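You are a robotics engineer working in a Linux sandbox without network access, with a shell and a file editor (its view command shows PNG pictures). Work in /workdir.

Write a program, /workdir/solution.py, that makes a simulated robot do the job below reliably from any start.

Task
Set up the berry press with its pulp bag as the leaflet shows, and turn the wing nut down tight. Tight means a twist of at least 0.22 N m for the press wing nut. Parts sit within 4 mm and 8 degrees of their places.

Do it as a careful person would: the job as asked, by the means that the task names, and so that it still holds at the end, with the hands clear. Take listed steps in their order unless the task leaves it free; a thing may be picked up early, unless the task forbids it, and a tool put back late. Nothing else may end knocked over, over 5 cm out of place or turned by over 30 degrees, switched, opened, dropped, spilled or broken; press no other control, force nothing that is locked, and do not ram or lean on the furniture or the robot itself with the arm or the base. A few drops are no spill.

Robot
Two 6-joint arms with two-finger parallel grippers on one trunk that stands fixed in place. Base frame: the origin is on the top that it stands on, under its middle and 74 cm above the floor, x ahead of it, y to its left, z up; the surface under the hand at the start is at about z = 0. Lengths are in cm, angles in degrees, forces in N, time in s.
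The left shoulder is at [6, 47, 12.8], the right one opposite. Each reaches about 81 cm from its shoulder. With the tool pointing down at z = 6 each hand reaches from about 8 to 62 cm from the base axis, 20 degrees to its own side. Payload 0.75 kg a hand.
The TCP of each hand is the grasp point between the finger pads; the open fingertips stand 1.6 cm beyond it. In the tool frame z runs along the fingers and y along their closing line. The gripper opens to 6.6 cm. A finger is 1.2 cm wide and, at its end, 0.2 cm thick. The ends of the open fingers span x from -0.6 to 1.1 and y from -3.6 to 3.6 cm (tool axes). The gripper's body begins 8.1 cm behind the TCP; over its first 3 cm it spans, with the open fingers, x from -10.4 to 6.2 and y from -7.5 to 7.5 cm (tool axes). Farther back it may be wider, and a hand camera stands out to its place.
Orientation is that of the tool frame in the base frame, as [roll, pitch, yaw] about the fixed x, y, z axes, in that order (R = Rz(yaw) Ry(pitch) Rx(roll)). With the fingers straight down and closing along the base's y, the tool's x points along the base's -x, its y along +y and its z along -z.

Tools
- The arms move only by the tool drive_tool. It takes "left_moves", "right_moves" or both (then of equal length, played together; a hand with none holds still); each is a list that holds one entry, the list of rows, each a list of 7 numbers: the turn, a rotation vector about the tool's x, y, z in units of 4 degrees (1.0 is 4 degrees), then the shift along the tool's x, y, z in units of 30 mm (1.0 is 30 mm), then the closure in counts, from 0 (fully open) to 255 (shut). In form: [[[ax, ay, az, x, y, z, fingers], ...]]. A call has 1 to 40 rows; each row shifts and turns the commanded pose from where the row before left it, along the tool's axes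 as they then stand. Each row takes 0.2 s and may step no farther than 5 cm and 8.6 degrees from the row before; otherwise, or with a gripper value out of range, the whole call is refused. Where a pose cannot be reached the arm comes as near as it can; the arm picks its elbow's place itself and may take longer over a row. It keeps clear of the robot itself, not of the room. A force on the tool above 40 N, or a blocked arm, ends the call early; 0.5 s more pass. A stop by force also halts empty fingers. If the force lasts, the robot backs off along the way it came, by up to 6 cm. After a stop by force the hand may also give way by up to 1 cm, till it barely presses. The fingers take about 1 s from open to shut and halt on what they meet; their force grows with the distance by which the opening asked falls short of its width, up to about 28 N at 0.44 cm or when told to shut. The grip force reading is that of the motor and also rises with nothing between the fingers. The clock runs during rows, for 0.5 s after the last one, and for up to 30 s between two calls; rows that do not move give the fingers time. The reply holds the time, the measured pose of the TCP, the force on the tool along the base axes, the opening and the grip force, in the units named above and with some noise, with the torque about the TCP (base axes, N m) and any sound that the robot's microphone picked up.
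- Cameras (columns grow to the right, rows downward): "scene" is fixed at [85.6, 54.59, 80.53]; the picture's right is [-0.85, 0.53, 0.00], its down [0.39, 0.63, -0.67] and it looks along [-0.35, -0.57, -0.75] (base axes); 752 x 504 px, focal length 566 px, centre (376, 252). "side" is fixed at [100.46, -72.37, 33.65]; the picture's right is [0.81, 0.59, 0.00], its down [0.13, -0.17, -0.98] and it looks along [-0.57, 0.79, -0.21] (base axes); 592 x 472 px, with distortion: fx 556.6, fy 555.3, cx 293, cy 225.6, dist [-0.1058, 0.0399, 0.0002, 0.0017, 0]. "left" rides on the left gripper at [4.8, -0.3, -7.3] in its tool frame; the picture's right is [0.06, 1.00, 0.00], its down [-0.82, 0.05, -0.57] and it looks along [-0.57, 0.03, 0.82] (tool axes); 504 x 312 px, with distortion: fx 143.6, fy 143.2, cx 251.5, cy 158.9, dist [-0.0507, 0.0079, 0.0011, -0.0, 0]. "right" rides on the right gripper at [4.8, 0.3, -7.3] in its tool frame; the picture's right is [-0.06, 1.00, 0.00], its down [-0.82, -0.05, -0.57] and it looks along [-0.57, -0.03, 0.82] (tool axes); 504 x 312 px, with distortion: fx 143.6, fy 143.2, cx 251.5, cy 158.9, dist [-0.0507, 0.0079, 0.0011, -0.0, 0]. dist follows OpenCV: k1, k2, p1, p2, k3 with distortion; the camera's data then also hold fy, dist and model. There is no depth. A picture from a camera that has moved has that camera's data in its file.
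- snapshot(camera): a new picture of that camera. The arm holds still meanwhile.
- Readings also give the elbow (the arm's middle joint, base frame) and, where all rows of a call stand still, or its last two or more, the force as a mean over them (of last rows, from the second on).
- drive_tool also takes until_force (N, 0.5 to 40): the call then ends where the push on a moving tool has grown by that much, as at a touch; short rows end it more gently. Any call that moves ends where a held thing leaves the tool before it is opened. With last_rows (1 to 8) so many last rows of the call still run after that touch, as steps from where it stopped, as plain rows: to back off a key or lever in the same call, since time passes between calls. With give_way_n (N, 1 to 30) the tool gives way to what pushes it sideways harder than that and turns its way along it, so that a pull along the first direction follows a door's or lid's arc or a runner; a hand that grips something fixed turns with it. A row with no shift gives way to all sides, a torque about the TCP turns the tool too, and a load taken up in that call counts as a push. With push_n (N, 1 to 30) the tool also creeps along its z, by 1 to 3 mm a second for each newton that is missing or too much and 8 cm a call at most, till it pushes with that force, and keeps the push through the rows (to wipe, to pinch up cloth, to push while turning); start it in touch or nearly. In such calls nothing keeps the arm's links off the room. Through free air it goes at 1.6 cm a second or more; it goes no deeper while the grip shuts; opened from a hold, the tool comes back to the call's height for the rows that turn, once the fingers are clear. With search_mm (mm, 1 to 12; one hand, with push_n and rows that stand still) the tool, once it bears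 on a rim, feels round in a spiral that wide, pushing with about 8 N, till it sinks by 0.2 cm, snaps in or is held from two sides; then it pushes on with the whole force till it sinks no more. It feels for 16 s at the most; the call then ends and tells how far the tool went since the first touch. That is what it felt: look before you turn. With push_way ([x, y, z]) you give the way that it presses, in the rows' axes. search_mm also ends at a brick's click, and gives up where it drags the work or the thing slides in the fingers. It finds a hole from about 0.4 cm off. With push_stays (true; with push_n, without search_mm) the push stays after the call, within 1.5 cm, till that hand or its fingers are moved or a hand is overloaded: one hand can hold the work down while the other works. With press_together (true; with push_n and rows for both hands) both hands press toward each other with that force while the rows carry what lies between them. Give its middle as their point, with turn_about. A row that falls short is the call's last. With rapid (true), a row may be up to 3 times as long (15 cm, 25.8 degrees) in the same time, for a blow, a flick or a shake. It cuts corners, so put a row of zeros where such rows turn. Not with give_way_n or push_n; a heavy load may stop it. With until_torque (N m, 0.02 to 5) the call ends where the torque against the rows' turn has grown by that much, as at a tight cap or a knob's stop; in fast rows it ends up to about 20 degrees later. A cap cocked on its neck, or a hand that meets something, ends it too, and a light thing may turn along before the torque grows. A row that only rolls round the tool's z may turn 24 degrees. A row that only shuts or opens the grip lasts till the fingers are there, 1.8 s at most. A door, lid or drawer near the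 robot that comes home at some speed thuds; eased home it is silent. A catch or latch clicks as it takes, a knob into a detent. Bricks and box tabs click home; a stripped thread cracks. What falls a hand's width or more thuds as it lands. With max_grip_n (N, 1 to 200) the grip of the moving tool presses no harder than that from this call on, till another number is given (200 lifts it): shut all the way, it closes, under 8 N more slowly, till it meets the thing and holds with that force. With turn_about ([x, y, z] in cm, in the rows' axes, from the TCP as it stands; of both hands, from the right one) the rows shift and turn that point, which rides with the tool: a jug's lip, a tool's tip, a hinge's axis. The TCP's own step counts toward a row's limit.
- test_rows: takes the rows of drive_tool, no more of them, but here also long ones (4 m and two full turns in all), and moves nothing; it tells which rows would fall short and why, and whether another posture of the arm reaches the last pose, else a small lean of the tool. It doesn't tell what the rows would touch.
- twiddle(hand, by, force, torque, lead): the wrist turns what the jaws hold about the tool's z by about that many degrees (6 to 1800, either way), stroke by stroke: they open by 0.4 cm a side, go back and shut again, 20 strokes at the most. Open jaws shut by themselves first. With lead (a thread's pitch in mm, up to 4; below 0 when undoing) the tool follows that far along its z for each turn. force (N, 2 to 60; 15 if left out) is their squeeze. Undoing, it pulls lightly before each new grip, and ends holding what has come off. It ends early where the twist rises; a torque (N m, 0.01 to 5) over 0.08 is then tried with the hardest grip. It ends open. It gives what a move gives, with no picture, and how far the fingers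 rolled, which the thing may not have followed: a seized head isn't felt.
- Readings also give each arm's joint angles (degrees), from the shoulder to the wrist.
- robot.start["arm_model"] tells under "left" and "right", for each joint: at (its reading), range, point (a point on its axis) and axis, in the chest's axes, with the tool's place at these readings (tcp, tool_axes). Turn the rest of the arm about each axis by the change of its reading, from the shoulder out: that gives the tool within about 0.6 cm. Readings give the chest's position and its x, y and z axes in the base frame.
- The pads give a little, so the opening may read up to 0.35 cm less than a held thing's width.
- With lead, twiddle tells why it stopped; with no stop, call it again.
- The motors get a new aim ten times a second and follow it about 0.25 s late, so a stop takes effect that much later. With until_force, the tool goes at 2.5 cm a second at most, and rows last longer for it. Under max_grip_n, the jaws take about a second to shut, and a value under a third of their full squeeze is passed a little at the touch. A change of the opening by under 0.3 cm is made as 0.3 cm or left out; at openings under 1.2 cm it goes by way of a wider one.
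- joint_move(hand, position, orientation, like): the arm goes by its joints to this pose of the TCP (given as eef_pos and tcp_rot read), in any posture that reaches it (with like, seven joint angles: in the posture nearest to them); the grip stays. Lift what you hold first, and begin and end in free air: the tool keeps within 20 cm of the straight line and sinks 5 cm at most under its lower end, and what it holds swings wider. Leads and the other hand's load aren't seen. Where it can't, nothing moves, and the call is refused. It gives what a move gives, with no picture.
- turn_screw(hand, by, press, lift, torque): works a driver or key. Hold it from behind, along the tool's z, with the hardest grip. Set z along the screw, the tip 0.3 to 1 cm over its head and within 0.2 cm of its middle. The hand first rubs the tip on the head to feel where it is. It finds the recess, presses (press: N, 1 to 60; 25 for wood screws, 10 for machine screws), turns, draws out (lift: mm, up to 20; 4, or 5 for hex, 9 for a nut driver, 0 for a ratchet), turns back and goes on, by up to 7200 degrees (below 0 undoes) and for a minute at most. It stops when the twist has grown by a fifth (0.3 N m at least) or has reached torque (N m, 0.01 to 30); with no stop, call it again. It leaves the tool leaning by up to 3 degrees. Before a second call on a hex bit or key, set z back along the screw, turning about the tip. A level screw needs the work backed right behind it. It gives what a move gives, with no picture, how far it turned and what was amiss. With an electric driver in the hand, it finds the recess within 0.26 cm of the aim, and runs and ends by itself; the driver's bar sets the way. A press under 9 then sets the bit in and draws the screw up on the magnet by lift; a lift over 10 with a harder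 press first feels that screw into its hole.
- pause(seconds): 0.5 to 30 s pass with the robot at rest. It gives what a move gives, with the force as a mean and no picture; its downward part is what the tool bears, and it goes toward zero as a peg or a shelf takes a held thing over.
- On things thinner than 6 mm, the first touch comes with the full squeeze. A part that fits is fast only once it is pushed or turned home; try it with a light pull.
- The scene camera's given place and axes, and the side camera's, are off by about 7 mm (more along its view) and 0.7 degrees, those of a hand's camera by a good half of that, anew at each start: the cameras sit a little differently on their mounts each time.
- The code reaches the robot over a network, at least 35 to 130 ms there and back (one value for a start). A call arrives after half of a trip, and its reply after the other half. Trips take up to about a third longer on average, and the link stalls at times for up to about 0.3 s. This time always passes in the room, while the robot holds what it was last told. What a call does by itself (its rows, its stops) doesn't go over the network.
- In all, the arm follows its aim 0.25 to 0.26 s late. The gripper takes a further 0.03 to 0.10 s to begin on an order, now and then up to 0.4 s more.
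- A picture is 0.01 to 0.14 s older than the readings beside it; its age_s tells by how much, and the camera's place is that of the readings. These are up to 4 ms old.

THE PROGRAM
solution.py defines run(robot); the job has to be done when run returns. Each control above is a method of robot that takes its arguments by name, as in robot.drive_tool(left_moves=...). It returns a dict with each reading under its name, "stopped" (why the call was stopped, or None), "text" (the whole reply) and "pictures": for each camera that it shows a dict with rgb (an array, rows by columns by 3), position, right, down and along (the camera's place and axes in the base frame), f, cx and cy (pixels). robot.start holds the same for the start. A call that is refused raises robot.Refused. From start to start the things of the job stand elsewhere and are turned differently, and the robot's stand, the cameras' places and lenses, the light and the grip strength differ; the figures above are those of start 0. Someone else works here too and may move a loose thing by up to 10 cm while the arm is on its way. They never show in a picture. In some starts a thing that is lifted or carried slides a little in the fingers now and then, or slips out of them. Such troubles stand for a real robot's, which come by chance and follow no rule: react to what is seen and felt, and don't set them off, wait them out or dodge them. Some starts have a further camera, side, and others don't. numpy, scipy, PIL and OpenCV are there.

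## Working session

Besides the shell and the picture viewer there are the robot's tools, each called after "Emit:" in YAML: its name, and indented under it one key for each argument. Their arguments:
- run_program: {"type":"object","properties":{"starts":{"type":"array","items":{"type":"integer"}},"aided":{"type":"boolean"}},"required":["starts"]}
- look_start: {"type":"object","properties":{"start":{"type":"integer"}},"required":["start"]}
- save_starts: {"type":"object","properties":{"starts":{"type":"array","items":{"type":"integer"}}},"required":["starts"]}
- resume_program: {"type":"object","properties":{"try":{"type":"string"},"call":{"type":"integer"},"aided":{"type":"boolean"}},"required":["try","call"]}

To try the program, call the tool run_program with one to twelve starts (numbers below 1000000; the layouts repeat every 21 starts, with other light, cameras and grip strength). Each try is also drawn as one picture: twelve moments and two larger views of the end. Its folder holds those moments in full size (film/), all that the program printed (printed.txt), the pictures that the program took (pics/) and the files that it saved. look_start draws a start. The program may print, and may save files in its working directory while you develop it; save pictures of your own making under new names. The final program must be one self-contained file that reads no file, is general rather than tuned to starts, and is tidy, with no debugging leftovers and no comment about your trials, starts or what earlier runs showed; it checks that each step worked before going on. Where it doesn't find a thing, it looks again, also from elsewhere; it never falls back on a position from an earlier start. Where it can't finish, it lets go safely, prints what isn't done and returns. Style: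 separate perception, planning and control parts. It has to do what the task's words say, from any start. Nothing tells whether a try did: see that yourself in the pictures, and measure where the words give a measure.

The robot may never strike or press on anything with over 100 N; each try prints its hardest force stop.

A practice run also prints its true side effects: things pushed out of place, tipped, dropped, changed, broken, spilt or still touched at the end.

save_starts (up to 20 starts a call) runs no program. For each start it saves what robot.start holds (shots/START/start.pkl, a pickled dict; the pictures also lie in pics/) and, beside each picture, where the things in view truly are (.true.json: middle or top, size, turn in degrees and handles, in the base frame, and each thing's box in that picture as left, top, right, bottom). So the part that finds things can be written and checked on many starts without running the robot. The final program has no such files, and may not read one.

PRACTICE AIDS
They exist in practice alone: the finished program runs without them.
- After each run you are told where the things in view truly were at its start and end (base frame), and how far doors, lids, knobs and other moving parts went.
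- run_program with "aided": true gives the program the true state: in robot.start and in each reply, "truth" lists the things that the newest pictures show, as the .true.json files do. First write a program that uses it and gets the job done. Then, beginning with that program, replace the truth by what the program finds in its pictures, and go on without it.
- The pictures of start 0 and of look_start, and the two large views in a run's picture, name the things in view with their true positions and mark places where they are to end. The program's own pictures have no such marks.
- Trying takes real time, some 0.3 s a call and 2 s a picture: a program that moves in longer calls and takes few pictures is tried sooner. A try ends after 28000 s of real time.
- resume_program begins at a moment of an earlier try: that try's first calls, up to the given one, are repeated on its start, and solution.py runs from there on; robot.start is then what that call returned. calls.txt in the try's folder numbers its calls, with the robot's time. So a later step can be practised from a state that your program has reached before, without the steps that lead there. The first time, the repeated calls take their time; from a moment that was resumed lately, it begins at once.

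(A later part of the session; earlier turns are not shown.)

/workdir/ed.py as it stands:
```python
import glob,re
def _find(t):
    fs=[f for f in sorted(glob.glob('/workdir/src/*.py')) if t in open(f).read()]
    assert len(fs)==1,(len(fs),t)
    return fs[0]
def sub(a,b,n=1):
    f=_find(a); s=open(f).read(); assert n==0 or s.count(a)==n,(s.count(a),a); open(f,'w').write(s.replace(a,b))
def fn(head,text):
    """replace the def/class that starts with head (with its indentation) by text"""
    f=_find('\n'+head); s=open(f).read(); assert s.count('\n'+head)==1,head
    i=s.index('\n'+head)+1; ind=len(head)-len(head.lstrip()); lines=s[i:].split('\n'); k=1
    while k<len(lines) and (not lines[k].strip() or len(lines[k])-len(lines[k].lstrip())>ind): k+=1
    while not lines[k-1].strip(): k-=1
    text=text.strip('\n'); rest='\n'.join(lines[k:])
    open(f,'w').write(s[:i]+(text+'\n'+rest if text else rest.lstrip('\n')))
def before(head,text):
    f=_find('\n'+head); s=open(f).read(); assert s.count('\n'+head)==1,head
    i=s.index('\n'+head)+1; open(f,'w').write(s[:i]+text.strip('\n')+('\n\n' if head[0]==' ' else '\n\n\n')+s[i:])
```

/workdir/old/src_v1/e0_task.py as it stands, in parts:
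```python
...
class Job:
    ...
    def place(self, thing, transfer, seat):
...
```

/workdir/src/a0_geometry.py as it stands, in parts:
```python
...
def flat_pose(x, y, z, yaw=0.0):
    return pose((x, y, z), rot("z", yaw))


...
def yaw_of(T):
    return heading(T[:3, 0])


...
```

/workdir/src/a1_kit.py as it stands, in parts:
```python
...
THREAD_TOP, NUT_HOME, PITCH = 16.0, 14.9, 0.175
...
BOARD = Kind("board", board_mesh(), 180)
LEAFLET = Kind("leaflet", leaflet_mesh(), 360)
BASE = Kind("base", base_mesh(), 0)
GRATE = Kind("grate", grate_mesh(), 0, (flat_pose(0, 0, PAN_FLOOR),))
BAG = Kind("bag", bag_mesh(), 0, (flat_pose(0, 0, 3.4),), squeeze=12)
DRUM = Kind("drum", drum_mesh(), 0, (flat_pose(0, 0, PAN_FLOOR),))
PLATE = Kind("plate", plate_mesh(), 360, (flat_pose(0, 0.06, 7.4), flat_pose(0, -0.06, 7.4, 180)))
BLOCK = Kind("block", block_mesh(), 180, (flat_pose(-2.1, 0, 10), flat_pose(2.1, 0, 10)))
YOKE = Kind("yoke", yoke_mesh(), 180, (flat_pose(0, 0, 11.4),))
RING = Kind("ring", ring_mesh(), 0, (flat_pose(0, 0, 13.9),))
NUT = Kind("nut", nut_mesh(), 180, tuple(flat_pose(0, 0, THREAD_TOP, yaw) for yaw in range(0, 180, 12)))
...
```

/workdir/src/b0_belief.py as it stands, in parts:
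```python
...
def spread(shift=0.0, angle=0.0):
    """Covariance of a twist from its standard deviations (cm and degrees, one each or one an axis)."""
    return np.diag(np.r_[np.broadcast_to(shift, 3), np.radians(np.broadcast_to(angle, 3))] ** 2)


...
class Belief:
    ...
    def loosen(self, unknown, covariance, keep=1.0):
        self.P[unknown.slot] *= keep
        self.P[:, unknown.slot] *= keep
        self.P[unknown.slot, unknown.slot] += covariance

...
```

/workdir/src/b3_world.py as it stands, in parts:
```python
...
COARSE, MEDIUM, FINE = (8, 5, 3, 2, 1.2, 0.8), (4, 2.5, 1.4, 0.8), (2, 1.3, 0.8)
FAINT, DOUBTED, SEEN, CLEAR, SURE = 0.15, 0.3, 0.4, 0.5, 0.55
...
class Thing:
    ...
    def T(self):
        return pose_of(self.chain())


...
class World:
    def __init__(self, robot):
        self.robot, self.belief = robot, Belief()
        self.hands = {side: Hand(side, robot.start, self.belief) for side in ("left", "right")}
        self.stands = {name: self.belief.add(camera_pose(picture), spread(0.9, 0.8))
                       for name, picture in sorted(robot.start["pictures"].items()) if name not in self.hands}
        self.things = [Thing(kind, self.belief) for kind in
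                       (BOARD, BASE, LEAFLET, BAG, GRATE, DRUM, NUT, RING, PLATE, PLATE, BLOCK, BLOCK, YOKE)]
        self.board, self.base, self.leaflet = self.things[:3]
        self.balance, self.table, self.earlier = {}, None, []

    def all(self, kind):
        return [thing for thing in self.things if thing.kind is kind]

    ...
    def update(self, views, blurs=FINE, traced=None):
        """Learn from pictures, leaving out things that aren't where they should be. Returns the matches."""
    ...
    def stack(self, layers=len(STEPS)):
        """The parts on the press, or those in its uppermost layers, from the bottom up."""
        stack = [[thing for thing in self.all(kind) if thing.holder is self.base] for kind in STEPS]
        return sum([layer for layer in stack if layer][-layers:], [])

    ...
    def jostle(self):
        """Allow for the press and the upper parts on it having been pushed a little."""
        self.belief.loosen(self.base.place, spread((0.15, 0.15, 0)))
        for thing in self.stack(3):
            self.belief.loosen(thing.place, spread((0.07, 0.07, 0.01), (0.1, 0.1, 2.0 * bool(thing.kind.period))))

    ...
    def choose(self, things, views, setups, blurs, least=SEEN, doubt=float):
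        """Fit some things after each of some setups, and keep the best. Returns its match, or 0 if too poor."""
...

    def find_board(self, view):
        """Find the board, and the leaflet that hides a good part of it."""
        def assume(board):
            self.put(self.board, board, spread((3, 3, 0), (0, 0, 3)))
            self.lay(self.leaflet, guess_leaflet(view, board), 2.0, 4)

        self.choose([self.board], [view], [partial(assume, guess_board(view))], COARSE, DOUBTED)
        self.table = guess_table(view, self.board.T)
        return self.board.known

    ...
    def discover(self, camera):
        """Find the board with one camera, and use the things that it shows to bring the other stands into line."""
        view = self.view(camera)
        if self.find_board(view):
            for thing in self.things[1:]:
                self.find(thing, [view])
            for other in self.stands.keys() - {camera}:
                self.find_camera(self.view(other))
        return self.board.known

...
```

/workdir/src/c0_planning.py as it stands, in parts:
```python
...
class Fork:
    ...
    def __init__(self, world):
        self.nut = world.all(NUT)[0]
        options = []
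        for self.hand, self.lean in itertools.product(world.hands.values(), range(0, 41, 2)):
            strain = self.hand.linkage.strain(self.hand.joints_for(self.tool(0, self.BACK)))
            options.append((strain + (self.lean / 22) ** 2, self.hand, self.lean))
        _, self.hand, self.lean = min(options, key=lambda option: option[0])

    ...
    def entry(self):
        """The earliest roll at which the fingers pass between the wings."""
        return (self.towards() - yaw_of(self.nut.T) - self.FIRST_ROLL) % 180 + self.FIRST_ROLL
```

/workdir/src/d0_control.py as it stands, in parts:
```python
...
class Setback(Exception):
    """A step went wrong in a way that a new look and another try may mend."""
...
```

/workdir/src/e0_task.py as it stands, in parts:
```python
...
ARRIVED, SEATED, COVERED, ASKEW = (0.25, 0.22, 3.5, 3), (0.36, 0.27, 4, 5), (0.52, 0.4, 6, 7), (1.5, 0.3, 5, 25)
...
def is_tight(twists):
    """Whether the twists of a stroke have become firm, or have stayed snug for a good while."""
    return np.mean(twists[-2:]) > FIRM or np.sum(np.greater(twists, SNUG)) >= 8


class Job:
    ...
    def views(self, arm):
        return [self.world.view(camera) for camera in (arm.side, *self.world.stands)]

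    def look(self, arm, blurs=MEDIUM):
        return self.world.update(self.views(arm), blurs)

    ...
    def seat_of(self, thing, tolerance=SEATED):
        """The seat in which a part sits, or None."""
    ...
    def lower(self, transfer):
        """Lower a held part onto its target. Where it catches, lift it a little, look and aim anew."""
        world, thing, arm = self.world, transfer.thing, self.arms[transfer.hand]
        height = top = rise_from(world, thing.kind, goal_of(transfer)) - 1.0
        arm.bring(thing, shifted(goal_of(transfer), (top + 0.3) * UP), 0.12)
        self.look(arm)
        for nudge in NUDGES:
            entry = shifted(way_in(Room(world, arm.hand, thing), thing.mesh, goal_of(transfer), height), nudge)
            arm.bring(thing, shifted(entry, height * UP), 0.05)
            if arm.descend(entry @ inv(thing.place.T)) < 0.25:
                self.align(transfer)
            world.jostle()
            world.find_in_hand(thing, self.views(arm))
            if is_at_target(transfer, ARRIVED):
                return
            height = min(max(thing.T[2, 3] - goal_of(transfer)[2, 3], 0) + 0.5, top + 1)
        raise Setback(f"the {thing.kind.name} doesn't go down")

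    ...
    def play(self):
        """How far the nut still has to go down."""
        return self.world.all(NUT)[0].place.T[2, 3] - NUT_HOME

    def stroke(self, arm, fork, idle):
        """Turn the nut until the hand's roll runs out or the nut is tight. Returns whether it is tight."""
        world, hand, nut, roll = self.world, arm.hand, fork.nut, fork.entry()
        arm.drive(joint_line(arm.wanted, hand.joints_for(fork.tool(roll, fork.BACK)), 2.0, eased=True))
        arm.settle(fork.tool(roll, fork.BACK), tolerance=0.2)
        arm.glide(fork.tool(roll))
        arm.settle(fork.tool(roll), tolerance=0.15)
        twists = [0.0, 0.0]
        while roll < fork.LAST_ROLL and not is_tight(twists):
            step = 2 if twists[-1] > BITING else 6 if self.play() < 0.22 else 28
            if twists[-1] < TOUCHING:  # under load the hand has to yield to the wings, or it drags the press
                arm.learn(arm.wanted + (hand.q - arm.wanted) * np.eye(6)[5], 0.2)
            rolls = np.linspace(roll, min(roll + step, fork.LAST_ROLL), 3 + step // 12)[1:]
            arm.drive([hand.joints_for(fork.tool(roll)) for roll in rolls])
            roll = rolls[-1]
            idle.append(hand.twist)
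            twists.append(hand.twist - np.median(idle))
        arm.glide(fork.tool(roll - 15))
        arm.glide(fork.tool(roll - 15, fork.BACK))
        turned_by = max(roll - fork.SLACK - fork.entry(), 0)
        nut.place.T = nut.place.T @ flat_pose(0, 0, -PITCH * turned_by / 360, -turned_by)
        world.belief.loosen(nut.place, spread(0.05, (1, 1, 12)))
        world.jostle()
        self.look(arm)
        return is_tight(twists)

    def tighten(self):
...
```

```bash
cd /workdir && cp -r src old/src_046 && cat > tmp/e.py <<'EOF'
import sys; sys.path.insert(0,'/workdir')
from ed import *
before('    def find_board(self, view):','''
    def find_on_rod(self, nut, views, turned_by):
        """Find the height and turn of the nut after a stroke. The thread keeps it straight."""
        height, yaw = nut.place.T[2, 3] - PITCH * turned_by / 360, yaw_of(nut.place.T) - turned_by
        covariance = spread((0.06, 0.06, 0.05), (0.4, 0.4, 12))
        setups = [partial(self.put, nut, flat_pose(0, 0, height, yaw + more), covariance, self.base)
                  for more in range(0, 180, 30)]
        self.nut_is_threaded = self.choose([nut], views, setups, MEDIUM, DOUBTED) > 0
        self.update(views, MEDIUM)
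''')
sub('''        self.balance, self.table, self.earlier = {}, None, []
''','''        self.balance, self.table, self.earlier = {}, None, []
        self.nut_is_threaded = False
''')
sub('''        for thing in self.things[1:]:
            match = matches.get(thing, float(thing.known))
            if thing.holder in (None, self.board) and match < CLEAR or thing in self.stack(1) and match < SEEN:
''','''        on_top = [] if self.nut_is_threaded else self.stack(1)
        for thing in self.things[1:]:
            match = matches.get(thing, float(thing.known))
            if thing.holder in (None, self.board) and match < CLEAR or thing in on_top and match < SEEN:
''')
sub('''        turned_by = max(roll - fork.SLACK - fork.entry(), 0)
        nut.place.T = nut.place.T @ flat_pose(0, 0, -PITCH * turned_by / 360, -turned_by)
        world.belief.loosen(nut.place, spread(0.05, (1, 1, 12)))
        world.jostle()
        self.look(arm)
        return is_tight(twists)
''','''        self.follow_nut(arm, max(roll - fork.SLACK - fork.entry(), 0))
        return is_tight(twists)
''')
sub('''        world, hand, nut, roll = self.world, arm.hand, fork.nut, fork.entry()
''','''        hand, roll = arm.hand, fork.entry()
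''')
before('    def stroke(self, arm, fork, idle):','''
    def follow_nut(self, arm, turned_by):
        self.world.jostle()
        self.world.find_on_rod(self.world.nut, self.views(arm), turned_by)
        if not self.world.nut_is_threaded:
            raise Setback("the nut isn't on its thread")
''')
sub('''        self.look(arm)
        for _ in range(20):
            tight = self.stroke(arm, fork, idle)
            if self.seat_of(fork.nut, ASKEW) is None:
                raise Setback("the nut isn't straight on its thread")
''','''        self.follow_nut(arm, 0)
        for _ in range(20):
            tight = self.stroke(arm, fork, idle)
''')
sub('''(BOARD, BASE, LEAFLET, BAG, GRATE, DRUM, NUT, RING, PLATE, PLATE, BLOCK, BLOCK, YOKE)]
        self.board, self.base, self.leaflet = self.things[:3]
''','''(BOARD, BASE, LEAFLET, BAG, GRATE, DRUM, NUT, RING, PLATE, PLATE, BLOCK, BLOCK, YOKE)]
        self.board, self.base, self.leaflet, self.nut = (self.all(kind)[0] for kind in (BOARD, BASE, LEAFLET, NUT))
''')
sub('return self.world.all(NUT)[0].place.T[2, 3] - NUT_HOME','return self.world.nut.place.T[2, 3] - NUT_HOME')
sub('self.nut = world.all(NUT)[0]','self.nut = world.nut')
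sub('''    def find_on_rod(self, nut, views, turned_by):
        """Find the height and turn of the nut after a stroke. The thread keeps it straight."""
''','''    def find_nut_on_rod(self, views, turned_by):
        """Find the height and turn of the nut after a stroke. The thread keeps it straight."""
        nut = self.nut
''')
sub('self.world.find_on_rod(self.world.nut, self.views(arm), turned_by)','self.world.find_nut_on_rod(self.views(arm), turned_by)')
EOF
python tmp/e.py && python build.py logger.py && python unused.py; cat build.py; grep -n "nut_is_threaded" src/*.py
```

```text
[] 2191
import sys,glob
s=''.join(open(f).read() for f in sorted(glob.glob('src/*.py')))
if 'final' not in sys.argv:
    for f in sys.argv[1:]: s+='\n\n'+open(f).read()
    s+=open('logger.py').read()
compile(s,'solution.py','exec'); open('solution.py','w').write(s)
src/b3_world.py:107:        self.nut_is_threaded = False
src/b3_world.py:244:        self.nut_is_threaded = self.choose([nut], views, setups, MEDIUM, DOUBTED) > 0
src/b3_world.py:317:        on_top = [] if self.nut_is_threaded else self.stack(1)
src/e0_task.py:220:        if not self.world.nut_is_threaded:
```

```bash
cd /workdir && python build.py && grep -c "class Logged" solution.py
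```

```text
1
```

Emit:
run_program:
  starts: [1002,163,164,165]
  aided: true

```text
start 1002: the program ran to its end; ended at 1417 s after 1045 calls; force stops 0; side effects: none; picture: runs/047_start1002/film.png
truly, at the start (base frame, cm): berry press base middle [40.2, 0.1, 9.3], turned 83.0 degrees; drain grate middle [55.6, -11.6, 2.2], turned -6.0 degrees; berry pulp bag middle [51.5, -32.5, 2.9], turned -172.0 degrees; slatted press drum middle [35.9, -22.8, 4.4], turned 83.0 degrees; half-round press plate middle [35.1, 17.8, 2.5], turned 83.0 degrees; press block middle [38.4, 28.2, 1.9], turned -122.0 degrees; half-round press plate middle [45.2, 16.6, 2.5], turned -97.0 degrees; press block middle [64.7, 29.8, 1.9], turned 178.0 degrees; press yoke middle [56.0, 18.1, 2.2], turned 152.0 degrees; thrust ring middle [55.1, -1.5, 1.4], turned -87.0 degrees; press wing nut middle [55.0, 32.0, 2.3], turned -65.0 degrees; leaflet middle [18.5, 2.6, 14.2], turned 83.0 degrees; project board middle [34.7, 0.7, 0.5], turned 83.0 degrees
truly, at the end (base frame, cm): berry press base middle [40.2, 0.1, 9.3], turned 83.0 degrees; berry pulp bag middle [40.1, 0.0, 6.3], turned 168.0 degrees; slatted press drum middle [40.3, 0.0, 7.2], turned 71.0 degrees; half-round press plate middle [37.5, 0.3, 9.9], turned 83.0 degrees; press block middle [39.9, -2.0, 11.9], turned -95.0 degrees; half-round press plate middle [43.0, -0.3, 9.9], turned -96.0 degrees; press block middle [40.5, 2.2, 11.9], turned -97.0 degrees; press yoke middle [40.1, 0.1, 13.6], turned 84.0 degrees; thrust ring middle [40.1, 0.0, 15.4], turned -84.0 degrees; press wing nut middle [40.2, 0.1, 17.3], turned -114.0 degrees; leaflet middle [18.5, 2.6, 14.2], turned 83.0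 degrees; project board middle [34.7, 0.7, 0.5], turned 83.0 degrees
[175]  find drum True was 0.21 moved 5.5 [-18.   -0.2   0. ] tilt 0
[175]     match 0.60 err 0.5 true tilt 0 z 4.4
[175] Setback: the drum isn't where it was
[395] Setback: the left hand is empty
[406]  find block True was 0.00 moved 13.3 [11.8  3.1 -0.1] tilt 0
[406]     match 0.70 err 0.6 true tilt 90 z 1.8
[1045] The press is set up and its wing nut is tight.

start 163: the program ran to its end; ended at 1335 s after 1058 calls; force stops 0; side effects: none; picture: runs/047_start163/film.png
truly, at the start (base frame, cm): berry press base middle [42.0, 1.0, 9.3], turned 94.0 degrees; drain grate middle [59.9, -10.0, 2.2], turned -148.0 degrees; berry pulp bag middle [57.8, -30.8, 2.9], turned 27.0 degrees; slatted press drum middle [41.3, -18.7, 4.4], turned 177.0 degrees; half-round press plate middle [33.6, 17.4, 2.5], turned 94.0 degrees; press block middle [38.0, 27.0, 1.9], turned 96.0 degrees; half-round press plate middle [44.9, 19.1, 2.5], turned -65.0 degrees; press block middle [34.9, 35.2, 1.8], turned 135.0 degrees; press yoke middle [60.9, 17.0, 2.2], turned -94.0 degrees; thrust ring middle [54.7, 1.0, 1.4], turned 0.0 degrees; press wing nut middle [60.1, 35.7, 2.3], turned -79.0 degrees; leaflet middle [20.2, -0.7, 14.2], turned 94.0 degrees; project board middle [36.6, 0.6, 0.5], turned 94.0 degrees
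truly, at the end (base frame, cm): berry press base middle [42.0, 1.0, 9.3], turned 94.0 degrees; berry pulp bag middle [42.0, 0.9, 6.3], turned 62.0 degrees; slatted press drum middle [42.1, 1.0, 7.2], turned 92.0 degrees; half-round press plate middle [39.4, 0.8, 9.9], turned 94.0 degrees; press block middle [42.1, -1.2, 11.9], turned -86.0 degrees; half-round press plate middle [44.7, 1.2, 9.9], turned -86.0 degrees; press block middle [41.8, 3.1, 11.9], turned 94.0 degrees; press yoke middle [42.0, 0.9, 13.6], turned -86.0 degrees; thrust ring middle [42.1, 0.9, 15.4], turned 4.0 degrees; press wing nut middle [42.0, 1.0, 17.3], turned -158.0 degrees; project board middle [36.5, 0.6, 0.5], turned 94.0 degrees; leaflet middle [20.2, -0.7, 14.2], turned 94.0 degrees
[601] Setback: the right hand is empty
[611]  find ring True was 0.00 moved 2.8 [ -1.1 -12.4  -0.1] tilt 0
[611]     match 0.77 err 0.4 true tilt 0 z 1.4
[1058] The press is set up and its wing nut is tight.

start 164: the program ran to its end; ended at 1331 s after 1081 calls; force stops 0; side effects: none; picture: runs/047_start164/film.png
truly, at the start (base frame, cm): berry press base middle [43.2, 0.4, 9.3], turned 95.0 degrees; drain grate middle [57.5, -9.9, 2.2], turned 95.0 degrees; berry pulp bag middle [55.8, -32.4, 2.9], turned 83.0 degrees; slatted press drum middle [42.4, -19.5, 4.4], turned -81.0 degrees; half-round press plate middle [34.7, 16.8, 2.5], turned 95.0 degrees; press block middle [39.0, 26.4, 1.9], turned 97.0 degrees; half-round press plate middle [44.9, 17.6, 2.5], turned -85.0 degrees; press block middle [35.5, 32.7, 1.9], turned -61.0 degrees; press yoke middle [62.4, 17.4, 2.2], turned -97.0 degrees; thrust ring middle [62.4, 3.8, 1.4], turned 7.0 degrees; press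 wing nut middle [28.0, 30.5, 2.3], turned -74.0 degrees; leaflet middle [21.4, -1.3, 14.2], turned 95.0 degrees; project board middle [37.7, 0.0, 0.5], turned 95.0 degrees
truly, at the end (base frame, cm): berry press base middle [43.1, 0.4, 9.3], turned 94.0 degrees; berry pulp bag middle [43.1, 0.4, 6.3], turned 109.0 degrees; slatted press drum middle [43.1, 0.5, 7.2], turned -164.0 degrees; half-round press plate middle [40.4, 0.3, 9.9], turned 93.0 degrees; press block middle [43.0, 2.5, 11.9], turned -86.0 degrees; half-round press plate middle [45.8, 0.6, 9.9], turned -87.0 degrees; press block middle [43.1, -1.7, 11.9], turned -86.0 degrees; press yoke middle [43.1, 0.5, 13.6], turned -87.0 degrees; thrust ring middle [43.1, 0.5, 15.4], turned -44.0 degrees; press wing nut middle [43.1, 0.4, 17.3], turned -154.0 degrees; leaflet middle [21.4, -1.3, 14.2], turned 95.0 degrees; project board middle [37.7, 0.0, 0.5], turned 95.0 degrees
[1081] The press is set up and its wing nut is tight.

start 165: the program ran to its end; ended at 1385 s after 1122 calls; force stops 0; side effects: none; picture: runs/047_start165/film.png
truly, at the start (base frame, cm): berry press base middle [43.2, 4.1, 9.3], turned 93.0 degrees; drain grate middle [60.9, 0.3, 2.2], turned -129.0 degrees; berry pulp bag middle [58.2, -27.7, 2.9], turned -89.0 degrees; slatted press drum middle [42.0, -15.6, 4.4], turned -113.0 degrees; half-round press plate middle [35.2, 20.7, 2.5], turned 93.0 degrees; press block middle [28.6, 29.7, 1.9], turned 93.0 degrees; half-round press plate middle [45.4, 21.3, 2.5], turned -87.0 degrees; press block middle [46.9, 38.0, 1.9], turned 136.0 degrees; press yoke middle [54.8, 22.5, 2.2], turned -142.0 degrees; thrust ring middle [46.4, 30.4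, 1.4], turned 54.0 degrees; press wing nut middle [60.0, 37.7, 2.3], turned -99.0 degrees; leaflet middle [21.4, 2.9, 14.2], turned 93.0 degrees; project board middle [37.7, 3.8, 0.5], turned 93.0 degrees
truly, at the end (base frame, cm): berry press base middle [43.0, 4.6, 9.3], turned 92.0 degrees; berry pulp bag middle [42.9, 4.5, 6.3], turned -130.0 degrees; slatted press drum middle [43.0, 4.6, 7.2], turned 151.0 degrees; half-round press plate middle [40.3, 4.6, 9.9], turned 92.0 degrees; press block middle [43.0, 2.7, 11.9], turned -88.0 degrees; half-round press plate middle [45.6, 4.8, 9.9], turned -88.0 degrees; press block middle [42.9, 6.8, 11.9], turned -88.0 degrees; press yoke middle [43.0, 4.7, 13.6], turned -88.0 degrees; thrust ring middle [43.0, 4.7, 15.4], turned 4.0 degrees; press wing nut middle [43.0, 4.6, 17.3], turned -122.0 degrees; project board middle [37.7, 3.8, 0.5], turned 93.0 degrees; leaflet middle [21.4, 2.9, 14.2], turned 93.0 degrees
[1122] The press is set up and its wing nut is tight.
```

```bash
cd /workdir && export OMP_NUM_THREADS=1 OPENBLAS_NUM_THREADS=1; for s in 1002 165; do python tl.py 047_start$s 660 1200 nut | grep -E "LOOK|#" | sed -n '/# tighten/,$p' | paste - - | cut -c1-230 | sed "s/\['left', 'scene', 'side'\]//;s/\['right', 'scene', 'side'\]//"; done; cat tq.py | head -30; python tq.py 047
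```

```text
749 # tighten	754 LOOK   nut 0.59 [40.5   0.22 16.87] tilt 0.1 err [ 0.3   0.12 -0.04  0.24  0.13]
766 LOOK   nut 0.7 [40.5   0.21 16.85] tilt 0.5 err [ 0.29  0.12 -0.06  0.34  0.53]	766 # stroke False z 15.91
784 LOOK   nut 0.7 [40.51  0.21 16.76] tilt 0.7 err [ 0.3   0.12 -0.05 -0.14  0.71]	784 # stroke False z 15.82
801 LOOK   nut 0.67 [40.51  0.22 16.67] tilt 0.5 err [ 0.3   0.13 -0.04  0.1   0.5 ]	801 # stroke False z 15.74
820 LOOK   nut 0.7 [40.51  0.21 16.61] tilt 0.6 err [ 0.3   0.12 -0.01  0.    0.59]	820 # stroke False z 15.67
837 LOOK   nut 0.69 [40.51  0.22 16.52] tilt 0.6 err [0.3  0.13 0.01 0.29 0.6 ]	837 # stroke False z 15.58
855 LOOK   nut 0.68 [40.51  0.22 16.43] tilt 0.6 err [ 0.3   0.14  0.02 -0.13  0.56]	855 # stroke False z 15.49
873 LOOK   nut 0.73 [40.5   0.21 16.36] tilt 0.6 err [ 0.3   0.13 -0.05  0.94  0.61]	873 # stroke False z 15.42
891 LOOK   nut 0.69 [40.51  0.23 16.28] tilt 0.5 err [ 0.3   0.14 -0.03 -0.12  0.54]	891 # stroke False z 15.34
908 LOOK   nut 0.69 [40.52  0.23 16.18] tilt 0.5 err [ 0.31  0.14 -0.03 -0.06  0.48]	908 # stroke False z 15.25
926 LOOK   nut 0.7 [40.51  0.22 16.11] tilt 0.6 err [ 0.3   0.13 -0.   -0.15  0.58]	926 # stroke False z 15.17
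943 LOOK   nut 0.69 [40.5   0.23 16.01] tilt 0.5 err [ 0.3   0.14 -0.    0.21  0.51]	943 # stroke False z 15.07
991 LOOK   nut 0.7 [40.52  0.22 15.91] tilt 0.6 err [ 0.31  0.13  0.   -0.02  0.55]	991 # stroke False z 14.97
1038 LOOK   nut 0.72 [40.48  0.21 15.86] tilt 0.3 err [ 0.27  0.11 -0.05 -0.    0.33]	1038 # stroke True z 14.92
1045 LOOK ['scene', 'side', 'left', 'right']  nut 0.7 [40.47  0.21 15.86] tilt 0.3 err [ 0.27  0.11 -0.05 -0.01  0.31]	1045 # The press is set up and its wing nut is tight.
822 # tighten	827 LOOK   nut 0.62 [43.19  4.81 16.91] tilt 0.3 err [0.1 0.2 0.  1.2 0.3]
839 LOOK   nut 0.68 [43.19  4.78 16.87] tilt 0.3 err [ 0.08  0.19 -0.04  0.69  0.32]	839 # stroke False z 15.91
856 LOOK   nut 0.68 [43.18  4.79 16.79] tilt 0.1 err [ 0.08  0.19 -0.02  0.42  0.08]	856 # stroke False z 15.83
873 LOOK   nut 0.68 [43.17  4.78 16.7 ] tilt 0.2 err [ 0.07  0.19 -0.01  0.42  0.2 ]	873 # stroke False z 15.74
890 LOOK   nut 0.66 [43.18  4.78 16.62] tilt 0.2 err [0.08 0.19 0.01 0.   0.25]	890 # stroke False z 15.66
907 LOOK   nut 0.69 [43.18  4.78 16.53] tilt 0.3 err [0.08 0.18 0.02 0.67 0.32]	907 # stroke False z 15.57
925 LOOK   nut 0.69 [43.17  4.78 16.45] tilt 0.1 err [0.07 0.18 0.04 0.22 0.12]	925 # stroke False z 15.49
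943 LOOK   nut 0.68 [43.18  4.78 16.36] tilt 0.2 err [ 0.07  0.19 -0.05  0.01  0.22]	943 # stroke False z 15.4
961 LOOK   nut 0.68 [43.18  4.78 16.28] tilt 0.2 err [ 0.08  0.19 -0.03  0.4   0.24]	961 # stroke False z 15.32
980 LOOK   nut 0.67 [43.17  4.79 16.2 ] tilt 0.1 err [ 0.07  0.19 -0.01  0.58  0.07]	980 # stroke False z 15.24
997 LOOK   nut 0.69 [43.17  4.78 16.13] tilt 0.2 err [0.07 0.19 0.02 1.03 0.2 ]	997 # stroke False z 15.16
1016 LOOK   nut 0.68 [43.18  4.78 16.04] tilt 0.2 err [0.07 0.19 0.03 0.43 0.23]	1016 # stroke False z 15.07
1065 LOOK   nut 0.68 [43.18  4.79 15.96] tilt 0.3 err [0.07 0.19 0.05 0.94 0.35]	1065 # stroke False z 14.99
1115 LOOK   nut 0.69 [43.08  4.74 15.89] tilt 0.2 err [ 0.08  0.14 -0.02  0.77  0.24]	1115 # stroke True z 14.92
1122 LOOK ['scene', 'side', 'left', 'right']  nut 0.72 [43.08  4.74 15.89] tilt 0.2 err [ 0.08  0.14 -0.02  0.73  0.19]	1122 # The press is set up and its wing nut is tight.
"""tq.py prefixes: twist against roll in the last stroke"""
from dev import *
for run in sorted(f for p in sys.argv[1:] for f in glob.glob(f'runs/{p}*')):
    L=loadlog(os.path.basename(run)); S=[d['n'] for n,k,d in L if k=='print' and d['text'].startswith('stroke')]
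    if len(S)<2: continue
    o=[]
    for name,k,d in L:
        if name=='drive_tool' and S[-2]<d['n']<S[-1]:
            s=list(k)[0][:-6]; R=Rotation.from_euler('xyz',d[s+'_tcp_rot'],degrees=True).as_matrix(); o.append(f"{d[s+'_joint angles'][-1]:.0f}:{-100*np.dot(d[s+'_moment'],R[:,2]):.0f}")
    print(run[5:],s[0],round(180-tilt_of(R)),' '.join(o[-13:-2]))
047_start1002 l 18 -95:31 -97:28 -103:36 -105:37 -106:47 -109:47 -110:53 -112:54 -114:54 -116:63 -118:66
047_start163 l 18 73:10 67:9 61:11 55:13 49:11 43:15 37:11 31:11 26:14 21:60 18:65
047_start164 l 20 -102:15 -109:7 -114:9 -121:7 -127:8 -133:9 -139:7 -145:10 -151:19 -157:59 -158:63
047_start165 l 15 -112:37 -114:36 -116:36 -118:39 -120:38 -122:44 -124:48 -126:56 -128:54 -130:53 -132:64
```

View /workdir/runs/047_start1002/film.png

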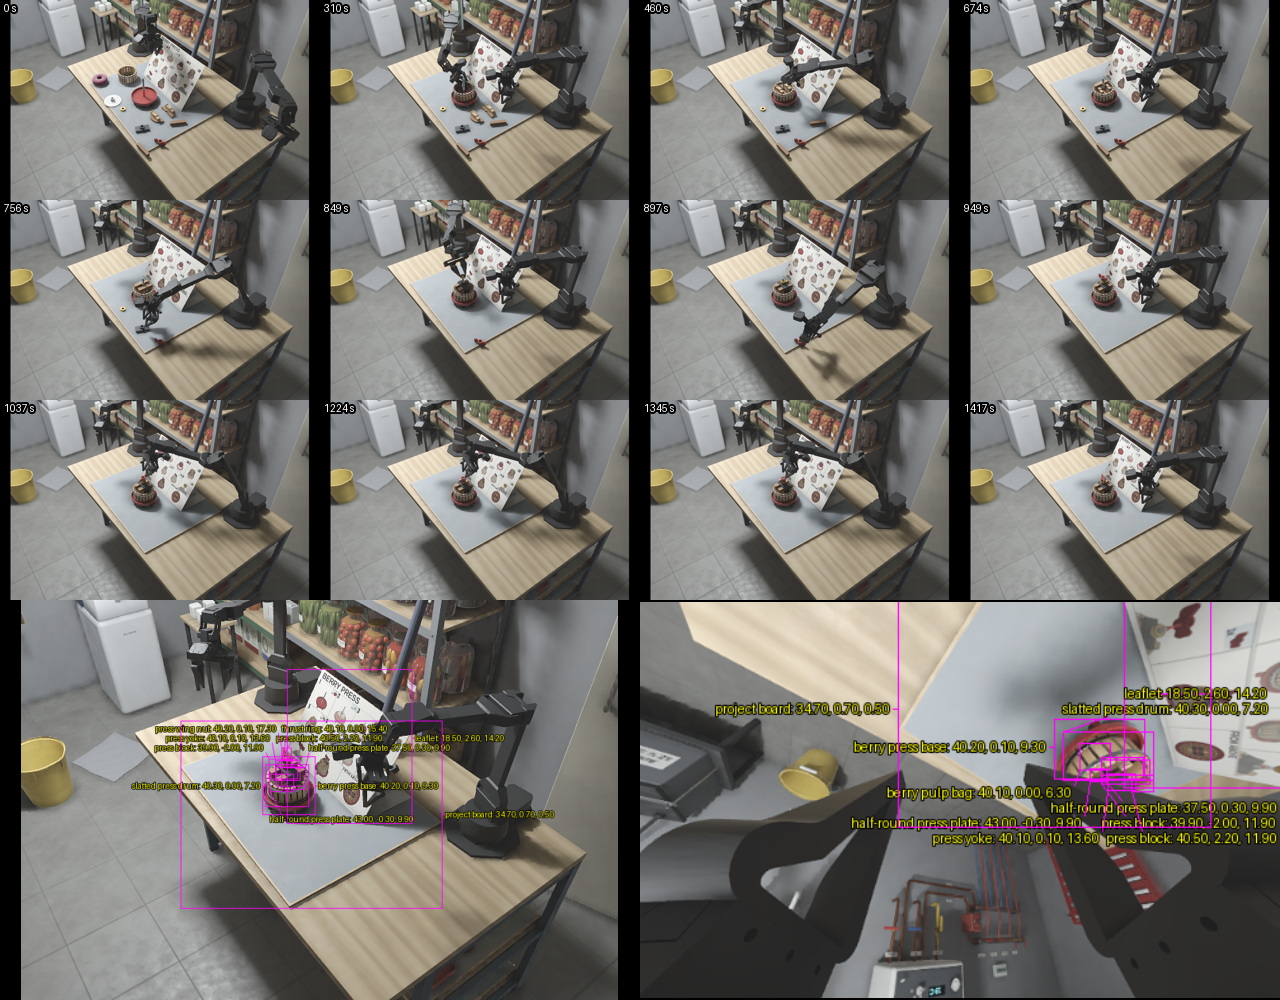

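```bash
cd /workdir && python build.py final && grep -c "Logged\|truth" solution.py; cp solution.py old/final_048.py; python unused.py
```

```text
0
[] 2191
```

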